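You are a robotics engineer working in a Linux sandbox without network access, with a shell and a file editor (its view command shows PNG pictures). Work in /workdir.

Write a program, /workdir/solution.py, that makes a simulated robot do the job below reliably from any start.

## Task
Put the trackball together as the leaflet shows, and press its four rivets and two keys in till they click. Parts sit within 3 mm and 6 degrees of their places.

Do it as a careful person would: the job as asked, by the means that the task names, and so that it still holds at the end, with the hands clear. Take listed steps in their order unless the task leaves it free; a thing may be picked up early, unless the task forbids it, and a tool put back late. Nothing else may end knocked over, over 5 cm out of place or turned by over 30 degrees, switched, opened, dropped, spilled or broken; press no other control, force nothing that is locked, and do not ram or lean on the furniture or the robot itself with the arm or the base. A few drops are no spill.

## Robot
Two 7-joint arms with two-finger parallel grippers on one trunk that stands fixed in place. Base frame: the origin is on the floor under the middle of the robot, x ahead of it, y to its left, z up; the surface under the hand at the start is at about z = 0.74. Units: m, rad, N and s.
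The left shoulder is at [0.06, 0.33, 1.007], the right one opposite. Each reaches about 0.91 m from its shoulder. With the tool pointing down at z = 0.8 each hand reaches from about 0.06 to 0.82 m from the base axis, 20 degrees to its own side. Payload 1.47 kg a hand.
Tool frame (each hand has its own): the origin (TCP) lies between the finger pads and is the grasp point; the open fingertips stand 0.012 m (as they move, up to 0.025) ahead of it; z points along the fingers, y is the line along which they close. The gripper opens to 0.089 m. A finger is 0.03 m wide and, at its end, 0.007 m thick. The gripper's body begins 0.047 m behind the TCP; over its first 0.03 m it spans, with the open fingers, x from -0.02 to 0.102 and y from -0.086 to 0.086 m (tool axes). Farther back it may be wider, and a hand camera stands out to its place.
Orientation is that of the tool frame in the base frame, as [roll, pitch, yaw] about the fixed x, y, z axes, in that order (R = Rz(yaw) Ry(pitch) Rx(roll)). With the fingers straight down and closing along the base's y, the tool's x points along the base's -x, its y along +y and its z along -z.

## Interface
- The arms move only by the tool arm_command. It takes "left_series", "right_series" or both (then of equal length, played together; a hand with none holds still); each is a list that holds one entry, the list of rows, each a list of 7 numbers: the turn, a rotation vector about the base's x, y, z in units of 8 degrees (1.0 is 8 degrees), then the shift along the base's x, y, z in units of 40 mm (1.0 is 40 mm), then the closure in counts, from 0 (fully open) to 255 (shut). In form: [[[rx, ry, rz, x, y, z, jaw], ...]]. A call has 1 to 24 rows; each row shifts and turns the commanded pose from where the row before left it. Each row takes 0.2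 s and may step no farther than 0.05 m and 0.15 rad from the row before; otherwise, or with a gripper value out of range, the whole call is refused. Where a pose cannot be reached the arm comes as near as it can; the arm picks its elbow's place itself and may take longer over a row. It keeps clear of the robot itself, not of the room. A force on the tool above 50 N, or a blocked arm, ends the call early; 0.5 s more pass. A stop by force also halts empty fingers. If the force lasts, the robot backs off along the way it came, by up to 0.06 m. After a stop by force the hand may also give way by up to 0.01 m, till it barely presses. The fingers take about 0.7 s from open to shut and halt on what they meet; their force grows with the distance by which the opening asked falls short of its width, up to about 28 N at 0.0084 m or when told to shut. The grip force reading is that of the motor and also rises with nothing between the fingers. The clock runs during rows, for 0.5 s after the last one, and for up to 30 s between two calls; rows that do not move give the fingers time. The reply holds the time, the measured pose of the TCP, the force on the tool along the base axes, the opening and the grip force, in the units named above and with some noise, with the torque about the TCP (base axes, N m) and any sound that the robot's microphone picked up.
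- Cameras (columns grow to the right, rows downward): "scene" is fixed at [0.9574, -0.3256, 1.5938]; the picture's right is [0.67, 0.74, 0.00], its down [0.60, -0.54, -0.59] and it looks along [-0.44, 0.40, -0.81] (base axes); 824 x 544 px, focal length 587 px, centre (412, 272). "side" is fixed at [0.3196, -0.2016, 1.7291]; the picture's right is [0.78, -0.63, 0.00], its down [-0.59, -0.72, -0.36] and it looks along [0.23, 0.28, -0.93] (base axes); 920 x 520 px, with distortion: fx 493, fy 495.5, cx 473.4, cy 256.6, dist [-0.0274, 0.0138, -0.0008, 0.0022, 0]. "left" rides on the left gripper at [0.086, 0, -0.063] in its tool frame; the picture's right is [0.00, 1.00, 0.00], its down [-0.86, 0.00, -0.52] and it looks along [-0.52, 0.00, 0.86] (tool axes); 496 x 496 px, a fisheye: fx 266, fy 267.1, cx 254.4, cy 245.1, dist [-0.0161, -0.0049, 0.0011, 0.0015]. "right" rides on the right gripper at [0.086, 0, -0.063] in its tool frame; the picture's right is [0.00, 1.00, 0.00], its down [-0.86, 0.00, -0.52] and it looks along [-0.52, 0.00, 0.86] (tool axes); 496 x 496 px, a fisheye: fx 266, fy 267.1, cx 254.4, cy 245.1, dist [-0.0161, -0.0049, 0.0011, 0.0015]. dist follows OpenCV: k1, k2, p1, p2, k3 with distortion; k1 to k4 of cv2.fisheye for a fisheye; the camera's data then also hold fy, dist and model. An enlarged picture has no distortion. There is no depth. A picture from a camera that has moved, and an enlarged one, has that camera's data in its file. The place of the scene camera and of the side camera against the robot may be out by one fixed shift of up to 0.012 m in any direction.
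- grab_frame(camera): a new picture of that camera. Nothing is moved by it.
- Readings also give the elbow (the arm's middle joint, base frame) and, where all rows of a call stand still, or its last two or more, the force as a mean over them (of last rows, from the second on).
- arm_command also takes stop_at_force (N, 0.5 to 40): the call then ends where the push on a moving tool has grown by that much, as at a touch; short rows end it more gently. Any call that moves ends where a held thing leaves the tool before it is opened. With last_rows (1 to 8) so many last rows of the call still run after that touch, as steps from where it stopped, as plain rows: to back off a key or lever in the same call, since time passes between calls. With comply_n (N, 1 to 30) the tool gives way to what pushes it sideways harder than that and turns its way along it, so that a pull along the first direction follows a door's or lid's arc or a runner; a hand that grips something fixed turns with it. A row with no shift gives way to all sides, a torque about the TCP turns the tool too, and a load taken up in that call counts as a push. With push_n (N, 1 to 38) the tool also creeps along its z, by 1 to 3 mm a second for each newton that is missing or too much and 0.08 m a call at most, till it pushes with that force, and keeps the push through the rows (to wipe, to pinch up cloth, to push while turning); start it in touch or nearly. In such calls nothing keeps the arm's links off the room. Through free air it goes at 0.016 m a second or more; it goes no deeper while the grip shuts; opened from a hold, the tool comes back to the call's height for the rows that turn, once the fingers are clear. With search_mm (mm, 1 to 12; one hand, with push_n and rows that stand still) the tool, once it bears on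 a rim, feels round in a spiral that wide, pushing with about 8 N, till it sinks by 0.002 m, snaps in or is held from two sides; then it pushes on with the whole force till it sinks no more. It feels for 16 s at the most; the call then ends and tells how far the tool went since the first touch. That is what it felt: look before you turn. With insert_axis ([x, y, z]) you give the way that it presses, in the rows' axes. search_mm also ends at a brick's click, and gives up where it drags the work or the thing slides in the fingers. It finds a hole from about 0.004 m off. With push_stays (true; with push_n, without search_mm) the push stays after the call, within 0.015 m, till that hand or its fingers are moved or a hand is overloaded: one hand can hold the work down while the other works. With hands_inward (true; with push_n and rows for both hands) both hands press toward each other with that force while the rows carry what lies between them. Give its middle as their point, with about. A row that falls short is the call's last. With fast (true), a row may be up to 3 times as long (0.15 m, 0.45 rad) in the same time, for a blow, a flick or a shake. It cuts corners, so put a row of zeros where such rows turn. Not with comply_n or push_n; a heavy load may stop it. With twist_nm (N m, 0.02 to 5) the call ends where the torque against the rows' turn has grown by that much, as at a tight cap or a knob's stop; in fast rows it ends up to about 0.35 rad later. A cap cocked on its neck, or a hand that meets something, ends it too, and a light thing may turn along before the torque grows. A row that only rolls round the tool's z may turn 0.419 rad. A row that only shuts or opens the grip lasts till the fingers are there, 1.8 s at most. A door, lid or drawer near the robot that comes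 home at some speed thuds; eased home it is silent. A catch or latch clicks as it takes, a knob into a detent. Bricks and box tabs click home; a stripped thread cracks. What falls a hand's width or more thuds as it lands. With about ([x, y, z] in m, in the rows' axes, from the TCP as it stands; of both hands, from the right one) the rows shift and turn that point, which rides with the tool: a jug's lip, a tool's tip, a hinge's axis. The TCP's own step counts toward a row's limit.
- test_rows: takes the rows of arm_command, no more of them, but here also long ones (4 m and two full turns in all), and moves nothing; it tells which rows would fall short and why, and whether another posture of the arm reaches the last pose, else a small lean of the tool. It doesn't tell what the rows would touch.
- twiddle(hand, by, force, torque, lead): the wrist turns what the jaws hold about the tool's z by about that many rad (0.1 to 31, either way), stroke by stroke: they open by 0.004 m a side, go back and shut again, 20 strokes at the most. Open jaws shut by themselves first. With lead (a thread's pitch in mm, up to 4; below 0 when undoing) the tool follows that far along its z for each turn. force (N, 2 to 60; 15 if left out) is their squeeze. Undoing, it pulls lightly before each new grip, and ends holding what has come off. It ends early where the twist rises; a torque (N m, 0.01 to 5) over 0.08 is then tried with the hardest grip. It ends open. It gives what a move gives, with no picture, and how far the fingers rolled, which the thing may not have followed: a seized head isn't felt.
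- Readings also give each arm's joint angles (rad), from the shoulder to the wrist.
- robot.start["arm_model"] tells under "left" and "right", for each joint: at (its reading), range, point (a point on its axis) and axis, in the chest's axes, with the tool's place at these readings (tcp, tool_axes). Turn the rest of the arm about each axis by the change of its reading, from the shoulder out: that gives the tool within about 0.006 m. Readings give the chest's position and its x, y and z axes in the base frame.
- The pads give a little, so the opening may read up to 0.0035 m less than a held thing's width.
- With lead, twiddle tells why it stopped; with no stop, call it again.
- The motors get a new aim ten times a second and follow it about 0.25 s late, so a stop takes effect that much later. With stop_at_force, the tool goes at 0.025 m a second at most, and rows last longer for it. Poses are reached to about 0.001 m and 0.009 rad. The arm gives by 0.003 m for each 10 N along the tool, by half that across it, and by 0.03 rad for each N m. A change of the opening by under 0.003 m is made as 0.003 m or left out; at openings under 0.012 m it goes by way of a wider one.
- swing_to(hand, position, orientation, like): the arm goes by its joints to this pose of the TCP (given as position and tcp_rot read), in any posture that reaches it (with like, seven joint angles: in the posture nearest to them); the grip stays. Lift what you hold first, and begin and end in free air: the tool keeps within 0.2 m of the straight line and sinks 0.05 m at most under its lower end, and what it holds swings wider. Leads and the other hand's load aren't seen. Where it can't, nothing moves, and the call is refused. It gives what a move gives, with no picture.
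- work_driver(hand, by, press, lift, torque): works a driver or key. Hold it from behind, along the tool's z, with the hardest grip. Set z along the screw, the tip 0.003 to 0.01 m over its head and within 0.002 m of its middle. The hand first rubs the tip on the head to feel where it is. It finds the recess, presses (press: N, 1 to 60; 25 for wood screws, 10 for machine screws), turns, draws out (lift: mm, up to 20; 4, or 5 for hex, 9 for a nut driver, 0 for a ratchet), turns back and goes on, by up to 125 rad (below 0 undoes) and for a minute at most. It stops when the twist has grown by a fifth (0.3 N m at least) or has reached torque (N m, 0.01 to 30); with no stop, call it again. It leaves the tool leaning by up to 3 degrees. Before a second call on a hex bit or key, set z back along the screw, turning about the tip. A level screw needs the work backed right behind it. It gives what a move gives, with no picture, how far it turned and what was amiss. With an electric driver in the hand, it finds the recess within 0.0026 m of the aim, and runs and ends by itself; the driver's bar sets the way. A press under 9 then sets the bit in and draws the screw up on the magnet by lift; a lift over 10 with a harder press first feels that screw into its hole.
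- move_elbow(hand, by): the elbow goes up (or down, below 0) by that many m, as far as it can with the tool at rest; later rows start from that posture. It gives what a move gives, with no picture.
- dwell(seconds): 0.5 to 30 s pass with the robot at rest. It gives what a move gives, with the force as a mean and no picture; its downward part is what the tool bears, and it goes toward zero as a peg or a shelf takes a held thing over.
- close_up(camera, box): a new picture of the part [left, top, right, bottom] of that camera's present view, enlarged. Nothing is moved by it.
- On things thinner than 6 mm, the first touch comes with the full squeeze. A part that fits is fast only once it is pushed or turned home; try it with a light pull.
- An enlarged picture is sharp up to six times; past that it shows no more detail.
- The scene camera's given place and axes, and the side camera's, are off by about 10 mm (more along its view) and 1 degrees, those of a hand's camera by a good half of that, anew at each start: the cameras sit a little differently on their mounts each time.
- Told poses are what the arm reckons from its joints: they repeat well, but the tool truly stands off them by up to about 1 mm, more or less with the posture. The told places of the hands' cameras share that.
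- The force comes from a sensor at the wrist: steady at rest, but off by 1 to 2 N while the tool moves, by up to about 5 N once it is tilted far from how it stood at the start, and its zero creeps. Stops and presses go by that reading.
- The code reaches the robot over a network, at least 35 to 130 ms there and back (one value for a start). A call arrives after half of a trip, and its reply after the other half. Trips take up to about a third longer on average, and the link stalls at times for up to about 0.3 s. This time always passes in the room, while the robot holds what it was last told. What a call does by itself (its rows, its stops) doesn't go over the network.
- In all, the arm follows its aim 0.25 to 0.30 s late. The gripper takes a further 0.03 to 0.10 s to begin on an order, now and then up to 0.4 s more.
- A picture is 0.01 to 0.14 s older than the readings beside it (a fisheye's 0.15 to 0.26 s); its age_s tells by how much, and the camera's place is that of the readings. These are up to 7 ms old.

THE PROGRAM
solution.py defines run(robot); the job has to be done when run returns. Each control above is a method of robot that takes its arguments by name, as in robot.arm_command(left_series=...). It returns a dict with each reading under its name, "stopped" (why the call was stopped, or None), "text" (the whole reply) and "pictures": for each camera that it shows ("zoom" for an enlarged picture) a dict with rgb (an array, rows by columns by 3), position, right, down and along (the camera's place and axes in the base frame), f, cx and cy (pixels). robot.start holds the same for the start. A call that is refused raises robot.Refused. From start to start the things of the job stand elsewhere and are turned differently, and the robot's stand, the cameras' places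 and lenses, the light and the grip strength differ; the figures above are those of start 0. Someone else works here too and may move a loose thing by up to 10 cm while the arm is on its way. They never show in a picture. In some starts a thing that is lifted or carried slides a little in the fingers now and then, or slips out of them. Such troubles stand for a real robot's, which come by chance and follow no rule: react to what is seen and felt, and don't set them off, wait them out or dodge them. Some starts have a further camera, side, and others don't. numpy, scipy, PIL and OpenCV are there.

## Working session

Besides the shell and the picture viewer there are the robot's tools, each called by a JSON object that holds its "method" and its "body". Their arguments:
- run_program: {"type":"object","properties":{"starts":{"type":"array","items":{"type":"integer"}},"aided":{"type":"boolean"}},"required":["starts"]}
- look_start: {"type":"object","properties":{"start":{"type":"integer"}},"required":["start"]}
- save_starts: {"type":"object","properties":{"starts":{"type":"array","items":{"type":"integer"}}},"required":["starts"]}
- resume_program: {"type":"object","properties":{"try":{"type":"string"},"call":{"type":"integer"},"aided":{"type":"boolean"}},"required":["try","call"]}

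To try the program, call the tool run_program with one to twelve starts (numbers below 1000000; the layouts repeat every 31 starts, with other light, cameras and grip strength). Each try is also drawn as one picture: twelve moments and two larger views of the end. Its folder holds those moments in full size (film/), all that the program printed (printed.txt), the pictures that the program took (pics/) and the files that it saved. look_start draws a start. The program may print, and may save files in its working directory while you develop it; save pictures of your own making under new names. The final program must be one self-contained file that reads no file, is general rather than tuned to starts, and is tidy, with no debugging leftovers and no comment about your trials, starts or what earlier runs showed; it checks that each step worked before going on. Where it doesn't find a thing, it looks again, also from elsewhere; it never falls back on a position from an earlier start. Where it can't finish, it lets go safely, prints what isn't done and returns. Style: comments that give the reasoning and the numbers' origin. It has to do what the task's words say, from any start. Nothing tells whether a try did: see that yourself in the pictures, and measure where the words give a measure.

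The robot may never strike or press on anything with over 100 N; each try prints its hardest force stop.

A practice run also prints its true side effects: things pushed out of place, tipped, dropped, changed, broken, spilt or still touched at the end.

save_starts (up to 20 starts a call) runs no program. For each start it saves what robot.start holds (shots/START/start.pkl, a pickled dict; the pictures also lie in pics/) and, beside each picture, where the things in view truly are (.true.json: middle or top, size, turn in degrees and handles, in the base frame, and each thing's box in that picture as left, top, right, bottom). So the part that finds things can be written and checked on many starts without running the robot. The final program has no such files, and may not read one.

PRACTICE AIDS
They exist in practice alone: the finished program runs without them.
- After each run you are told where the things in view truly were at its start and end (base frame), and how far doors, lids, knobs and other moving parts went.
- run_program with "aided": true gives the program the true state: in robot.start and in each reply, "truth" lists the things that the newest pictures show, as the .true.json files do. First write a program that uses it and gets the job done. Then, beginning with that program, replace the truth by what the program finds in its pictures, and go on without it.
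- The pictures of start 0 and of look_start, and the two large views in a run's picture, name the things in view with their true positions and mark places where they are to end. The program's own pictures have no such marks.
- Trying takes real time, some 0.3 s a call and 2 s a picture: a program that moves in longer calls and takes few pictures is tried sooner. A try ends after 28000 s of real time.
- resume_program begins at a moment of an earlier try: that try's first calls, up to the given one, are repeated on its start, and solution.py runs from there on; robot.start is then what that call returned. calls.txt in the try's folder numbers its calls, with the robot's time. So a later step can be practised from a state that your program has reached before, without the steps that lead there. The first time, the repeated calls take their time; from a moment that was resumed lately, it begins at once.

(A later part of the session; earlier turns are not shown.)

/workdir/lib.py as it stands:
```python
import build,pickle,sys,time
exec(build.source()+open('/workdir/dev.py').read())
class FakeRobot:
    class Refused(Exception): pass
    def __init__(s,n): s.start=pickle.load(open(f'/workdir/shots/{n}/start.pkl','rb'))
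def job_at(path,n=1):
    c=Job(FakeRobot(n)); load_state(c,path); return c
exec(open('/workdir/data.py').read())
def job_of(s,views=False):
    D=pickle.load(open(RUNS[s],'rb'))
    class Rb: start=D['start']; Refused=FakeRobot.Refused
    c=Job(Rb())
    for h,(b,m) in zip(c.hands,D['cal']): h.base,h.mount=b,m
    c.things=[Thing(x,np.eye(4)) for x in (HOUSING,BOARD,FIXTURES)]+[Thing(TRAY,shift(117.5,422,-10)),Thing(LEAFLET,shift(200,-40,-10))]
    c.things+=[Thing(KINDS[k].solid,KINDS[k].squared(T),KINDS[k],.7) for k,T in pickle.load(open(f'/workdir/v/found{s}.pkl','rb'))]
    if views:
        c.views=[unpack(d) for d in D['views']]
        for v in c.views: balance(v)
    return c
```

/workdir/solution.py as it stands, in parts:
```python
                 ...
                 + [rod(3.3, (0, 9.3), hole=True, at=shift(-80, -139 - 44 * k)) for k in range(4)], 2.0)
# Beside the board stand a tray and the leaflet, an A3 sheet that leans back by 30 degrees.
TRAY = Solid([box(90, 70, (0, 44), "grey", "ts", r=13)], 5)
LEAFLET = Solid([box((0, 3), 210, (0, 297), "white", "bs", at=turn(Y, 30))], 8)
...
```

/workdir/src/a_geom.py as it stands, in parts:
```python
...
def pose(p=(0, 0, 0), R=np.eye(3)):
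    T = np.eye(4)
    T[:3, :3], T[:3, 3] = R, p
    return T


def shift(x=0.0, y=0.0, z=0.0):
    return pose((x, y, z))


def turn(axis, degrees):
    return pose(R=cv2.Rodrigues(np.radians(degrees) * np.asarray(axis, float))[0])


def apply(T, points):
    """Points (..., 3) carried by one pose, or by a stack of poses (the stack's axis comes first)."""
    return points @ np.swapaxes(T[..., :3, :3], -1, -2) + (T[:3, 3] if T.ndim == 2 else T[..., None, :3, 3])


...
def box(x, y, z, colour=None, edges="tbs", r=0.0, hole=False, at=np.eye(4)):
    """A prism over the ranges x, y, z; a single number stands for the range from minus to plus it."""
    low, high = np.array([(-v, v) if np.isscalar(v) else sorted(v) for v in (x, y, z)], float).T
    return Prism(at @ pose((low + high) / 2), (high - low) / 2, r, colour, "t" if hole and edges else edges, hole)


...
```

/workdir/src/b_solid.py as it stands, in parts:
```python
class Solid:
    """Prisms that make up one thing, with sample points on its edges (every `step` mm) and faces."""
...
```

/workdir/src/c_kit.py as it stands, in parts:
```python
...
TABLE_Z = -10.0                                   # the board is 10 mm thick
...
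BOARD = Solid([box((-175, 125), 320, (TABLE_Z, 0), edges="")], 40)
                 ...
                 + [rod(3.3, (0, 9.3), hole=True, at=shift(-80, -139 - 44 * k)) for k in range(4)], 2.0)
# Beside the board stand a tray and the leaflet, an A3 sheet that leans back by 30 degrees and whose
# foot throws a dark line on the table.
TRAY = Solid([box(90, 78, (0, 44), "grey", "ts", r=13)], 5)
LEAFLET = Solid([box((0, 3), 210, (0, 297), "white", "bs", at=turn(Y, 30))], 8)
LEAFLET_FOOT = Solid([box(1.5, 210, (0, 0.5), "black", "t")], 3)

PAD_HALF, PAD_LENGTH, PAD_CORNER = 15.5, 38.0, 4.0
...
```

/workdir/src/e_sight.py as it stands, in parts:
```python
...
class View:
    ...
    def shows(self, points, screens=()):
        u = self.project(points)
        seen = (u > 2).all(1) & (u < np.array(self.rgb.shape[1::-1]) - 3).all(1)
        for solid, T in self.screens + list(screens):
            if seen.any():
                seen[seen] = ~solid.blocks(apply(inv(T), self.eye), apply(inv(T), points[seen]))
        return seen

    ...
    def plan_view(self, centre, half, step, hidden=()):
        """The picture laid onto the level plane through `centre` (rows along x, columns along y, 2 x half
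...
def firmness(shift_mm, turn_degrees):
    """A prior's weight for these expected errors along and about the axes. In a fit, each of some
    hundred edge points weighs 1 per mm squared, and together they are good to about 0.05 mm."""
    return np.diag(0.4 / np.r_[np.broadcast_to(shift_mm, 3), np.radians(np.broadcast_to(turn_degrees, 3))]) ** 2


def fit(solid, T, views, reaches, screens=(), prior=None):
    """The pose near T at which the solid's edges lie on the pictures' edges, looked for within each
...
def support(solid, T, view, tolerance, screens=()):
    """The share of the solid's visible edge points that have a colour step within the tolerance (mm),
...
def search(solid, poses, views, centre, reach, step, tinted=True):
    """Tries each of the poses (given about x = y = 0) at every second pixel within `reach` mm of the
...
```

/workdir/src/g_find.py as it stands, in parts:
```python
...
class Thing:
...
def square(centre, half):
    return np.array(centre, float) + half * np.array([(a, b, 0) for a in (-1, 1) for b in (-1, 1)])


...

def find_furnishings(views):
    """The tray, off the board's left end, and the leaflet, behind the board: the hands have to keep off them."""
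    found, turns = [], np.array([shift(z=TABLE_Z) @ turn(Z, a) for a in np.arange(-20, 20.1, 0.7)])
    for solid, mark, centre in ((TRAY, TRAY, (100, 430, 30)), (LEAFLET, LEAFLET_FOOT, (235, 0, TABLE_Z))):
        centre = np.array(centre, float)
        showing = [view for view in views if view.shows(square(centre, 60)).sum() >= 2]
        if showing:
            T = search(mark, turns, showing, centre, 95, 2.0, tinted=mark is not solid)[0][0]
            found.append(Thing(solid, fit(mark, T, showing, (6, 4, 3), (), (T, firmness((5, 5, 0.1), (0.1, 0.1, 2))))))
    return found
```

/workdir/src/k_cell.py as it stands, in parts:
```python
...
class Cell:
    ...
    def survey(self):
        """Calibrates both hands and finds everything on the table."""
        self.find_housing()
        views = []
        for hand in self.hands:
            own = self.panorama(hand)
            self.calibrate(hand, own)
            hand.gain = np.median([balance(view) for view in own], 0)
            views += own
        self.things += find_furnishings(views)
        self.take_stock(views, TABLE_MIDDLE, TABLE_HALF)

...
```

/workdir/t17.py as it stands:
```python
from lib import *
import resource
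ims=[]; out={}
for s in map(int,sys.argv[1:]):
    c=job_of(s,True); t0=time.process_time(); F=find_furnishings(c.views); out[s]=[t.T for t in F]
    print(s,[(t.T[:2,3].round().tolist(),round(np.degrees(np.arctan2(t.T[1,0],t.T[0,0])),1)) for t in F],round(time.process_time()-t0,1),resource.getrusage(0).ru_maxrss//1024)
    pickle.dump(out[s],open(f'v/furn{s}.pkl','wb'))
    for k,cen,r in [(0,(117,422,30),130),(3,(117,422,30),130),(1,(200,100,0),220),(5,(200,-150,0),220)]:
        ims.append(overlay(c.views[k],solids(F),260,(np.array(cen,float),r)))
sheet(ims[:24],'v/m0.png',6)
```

View /workdir/v/m0.png

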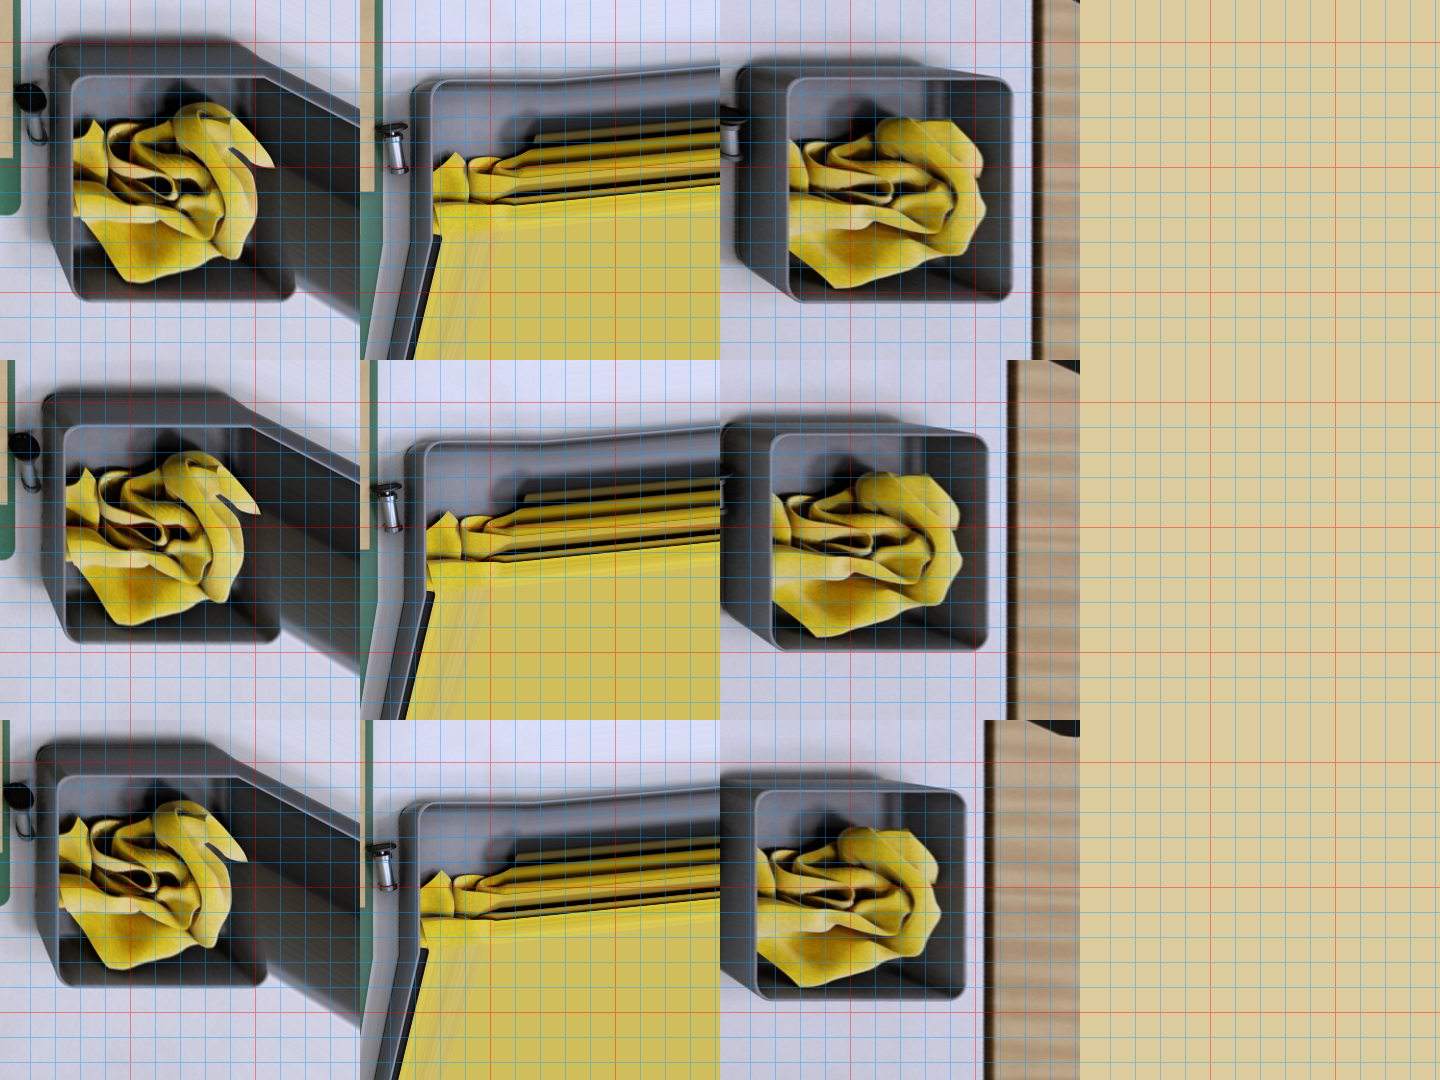

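```bash
cd /workdir; python3 - <<'E'
p='src/c_kit.py'; s=open(p).read()
s=s.replace('''# Beside the board stand a tray and the leaflet, an A3 sheet that leans back by 30 degrees and whose
# foot throws a dark line on the table.
TRAY = Solid([box(90, 78,''','''# Beside the board stand a tray and the leaflet, an A3 sheet that leans back by 30 degrees.
TRAY = Solid([box(90, 90,''')
s=s.replace('''LEAFLET_FOOT = Solid([box(1.5, 210, (0, 0.5), "black", "t")], 3)
''','')
open(p,'w').write(s)
p='src/g_find.py'; s=open(p).read()
i=s.index('def find_furnishings')
s=s[:i]+'''def find_tray(views):
    """The tray, if it stands off the board's left end, where the hands have to keep off it."""
    centre, turns = np.array([100.0, 430, 30]), np.array([shift(z=TABLE_Z) @ turn(Z, a) for a in range(-44, 45, 2)])
    views = [view for view in views if view.shows(square(centre, 60)).sum() >= 2]
    if not views:
        return []
    T = search(TRAY, turns, views, centre, 90, 2.5, tinted=False)[0][0]
    T = fit(TRAY, T, views, (6, 4, 3), (), (T, firmness((5, 5, 0.1), (0.1, 0.1, 2))))
    return [Thing(TRAY, T)] if max(support(TRAY, T, view, 1.5)[0] for view in views) > 0.5 else []


def find_leaflet(views):
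    """The leaflet stands behind the board. Its foot throws a thin dark line as long as it is wide."""
    step, cells, total, count = 1.5, np.array([70, 260]), 0, 1e-3
    centre = np.array([BOARD.hull[:, 0].max() + 8 + step * cells[0], 0, TABLE_Z])
    for view in views:
        plan, clear = view.plan_view(centre, cells, step)
        dip = cv2.morphologyEx(np.log(plan.mean(2) + 15), cv2.MORPH_BLACKHAT, np.ones((7, 1)))
        total, count = total + clear * np.minimum(dip, 0.4), count + clear
    best = (0.0, None)
    for yaw in np.arange(-25, 25.1, 0.25):
        line = np.zeros((141, 301), np.float32)
        foot = apply(turn(Z, yaw), np.linspace(-210, 210, 281)[:, None] * Y)[:, :2] / step + (70, 150)
        line[tuple(np.round(foot).astype(int).T)] = 1 / len(foot)
        darkness = cv2.filter2D(np.float32(total / count), -1, line, borderType=cv2.BORDER_CONSTANT)
        place = step * (np.array(np.unravel_index(darkness.argmax(), darkness.shape)) - cells)
        best = max(best, (darkness.max(), pose(centre) @ shift(*place) @ turn(Z, yaw)), key=lambda result: result[0])
    return [Thing(LEAFLET, best[1])] if best[0] > 0.12 else []
'''
open(p,'w').write(s)
for p in ('src/k_cell.py','dev.py','t17.py'):
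    s=open(p).read().replace('find_furnishings(views)','find_tray(views) + find_leaflet(views)').replace('find_furnishings(c.views)','find_tray(c.views)+find_leaflet(c.views)'); open(p,'w').write(s)
E
sed 's/    return \[Thing(LEAFLET, best/    print(round(best[0],2),end=" "); return [Thing(LEAFLET, best/' -i.bak src/g_find.py; mv src/g_find.py.bak /tmp/g.py
python3 t17.py 3 5 9 12 17 6 $(seq 0 2) 4 7 8 10 11 13 14 15 16 $(seq 18 30) | sed 's/np.float64//g' | cut -c1-80; cp /tmp/g.py src/g_find.py
```

```text
0.39 3 [([117.0, 441.0], (0.1)), ([184.0, 15.0], (5.8))] 1.5 173
0.34 5 [([118.0, 442.0], (0.5)), ([204.0, -24.0], (-13.2))] 1.4 241
0.36 9 [([117.0, 442.0], (0.1)), ([182.0, 12.0], (-6.0))] 1.4 246
0.36 12 [([118.0, 442.0], (0.1)), ([187.0, -60.0], (-1.0))] 1.4 272
0.38 17 [([118.0, 442.0], (0.6)), ([210.0, -54.0], (10.8))] 1.4 276
0.37 6 [([117.0, 442.0], (0.2)), ([196.0, -69.0], (3.7))] 1.5 284
0.39 0 [([118.0, 442.0], (0.2)), ([176.0, -24.0], (-2.0))] 1.5 287
0.34 1 [([118.0, 442.0], (0.3)), ([193.0, -66.0], (0.5))] 1.4 290
0.27 2 [([117.0, 442.0], (0.1)), ([184.0, -3.0], (-0.5))] 1.3 298
0.38 4 [([117.0, 442.0], (0.1)), ([206.0, 18.0], (-0.8))] 1.3 302
0.37 7 [([117.0, 441.0], (0.0)), ([196.0, 28.0], (-7.5))] 1.3 303
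0.39 8 [([117.0, 441.0], (0.0)), ([192.0, 6.0], (5.0))] 1.2 312
0.36 10 [([117.0, 441.0], (0.1)), ([196.0, -8.0], (2.8))] 1.2 316
0.4 11 [([117.0, 441.0], (0.0)), ([208.0, -33.0], (-5.0))] 1.3 321
0.37 13 [([117.0, 442.0], (0.2)), ([198.0, -96.0], (5.5))] 1.5 327
0.37 14 [([118.0, 442.0], (0.5)), ([188.0, -54.0], (-2.0))] 1.4 331
0.38 15 [([117.0, 442.0], (0.0)), ([187.0, 75.0], (-3.0))] 1.4 337
0.39 16 [([117.0, 441.0], (0.1)), ([184.0, -90.0], (3.5))] 1.3 337
0.39 18 [([117.0, 442.0], (0.1)), ([169.0, 24.0], (2.0))] 1.5 337
0.34 19 [([117.0, 442.0], (0.2)), ([172.0, 3.0], (-8.0))] 1.4 337
0.36 20 [([117.0, 442.0], (0.2)), ([212.0, 45.0], (-14.3))] 1.4 337
0.4 21 [([117.0, 442.0], (0.2)), ([178.0, -58.0], (2.3))] 1.5 337
0.39 22 [([117.0, 442.0], (0.1)), ([210.0, -32.0], (-8.8))] 1.4 337
0.37 23 [([117.0, 441.0], (0.0)), ([186.0, -24.0], (-2.3))] 1.3 337
0.38 24 [([117.0, 442.0], (0.2)), ([206.0, -6.0], (6.7))] 1.3 337
0.38 25 [([118.0, 442.0], (0.2)), ([175.0, 27.0], (-1.2))] 1.4 337
0.37 26 [([117.0, 442.0], (0.1)), ([151.0, 10.0], (-1.8))] 1.3 337
0.39 27 [([117.0, 442.0], (0.1)), ([208.0, -34.0], (-14.0))] 1.4 341
0.39 28 [([117.0, 442.0], (0.1)), ([164.0, -46.0], (3.5))] 1.3 343
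0.38 29 [([117.0, 441.0], (0.1)), ([186.0, 86.0], (-2.3))] 1.4 349
0.4 30 [([117.0, 442.0], (0.2)), ([178.0, -58.0], (0.0))] 1.5 353
```

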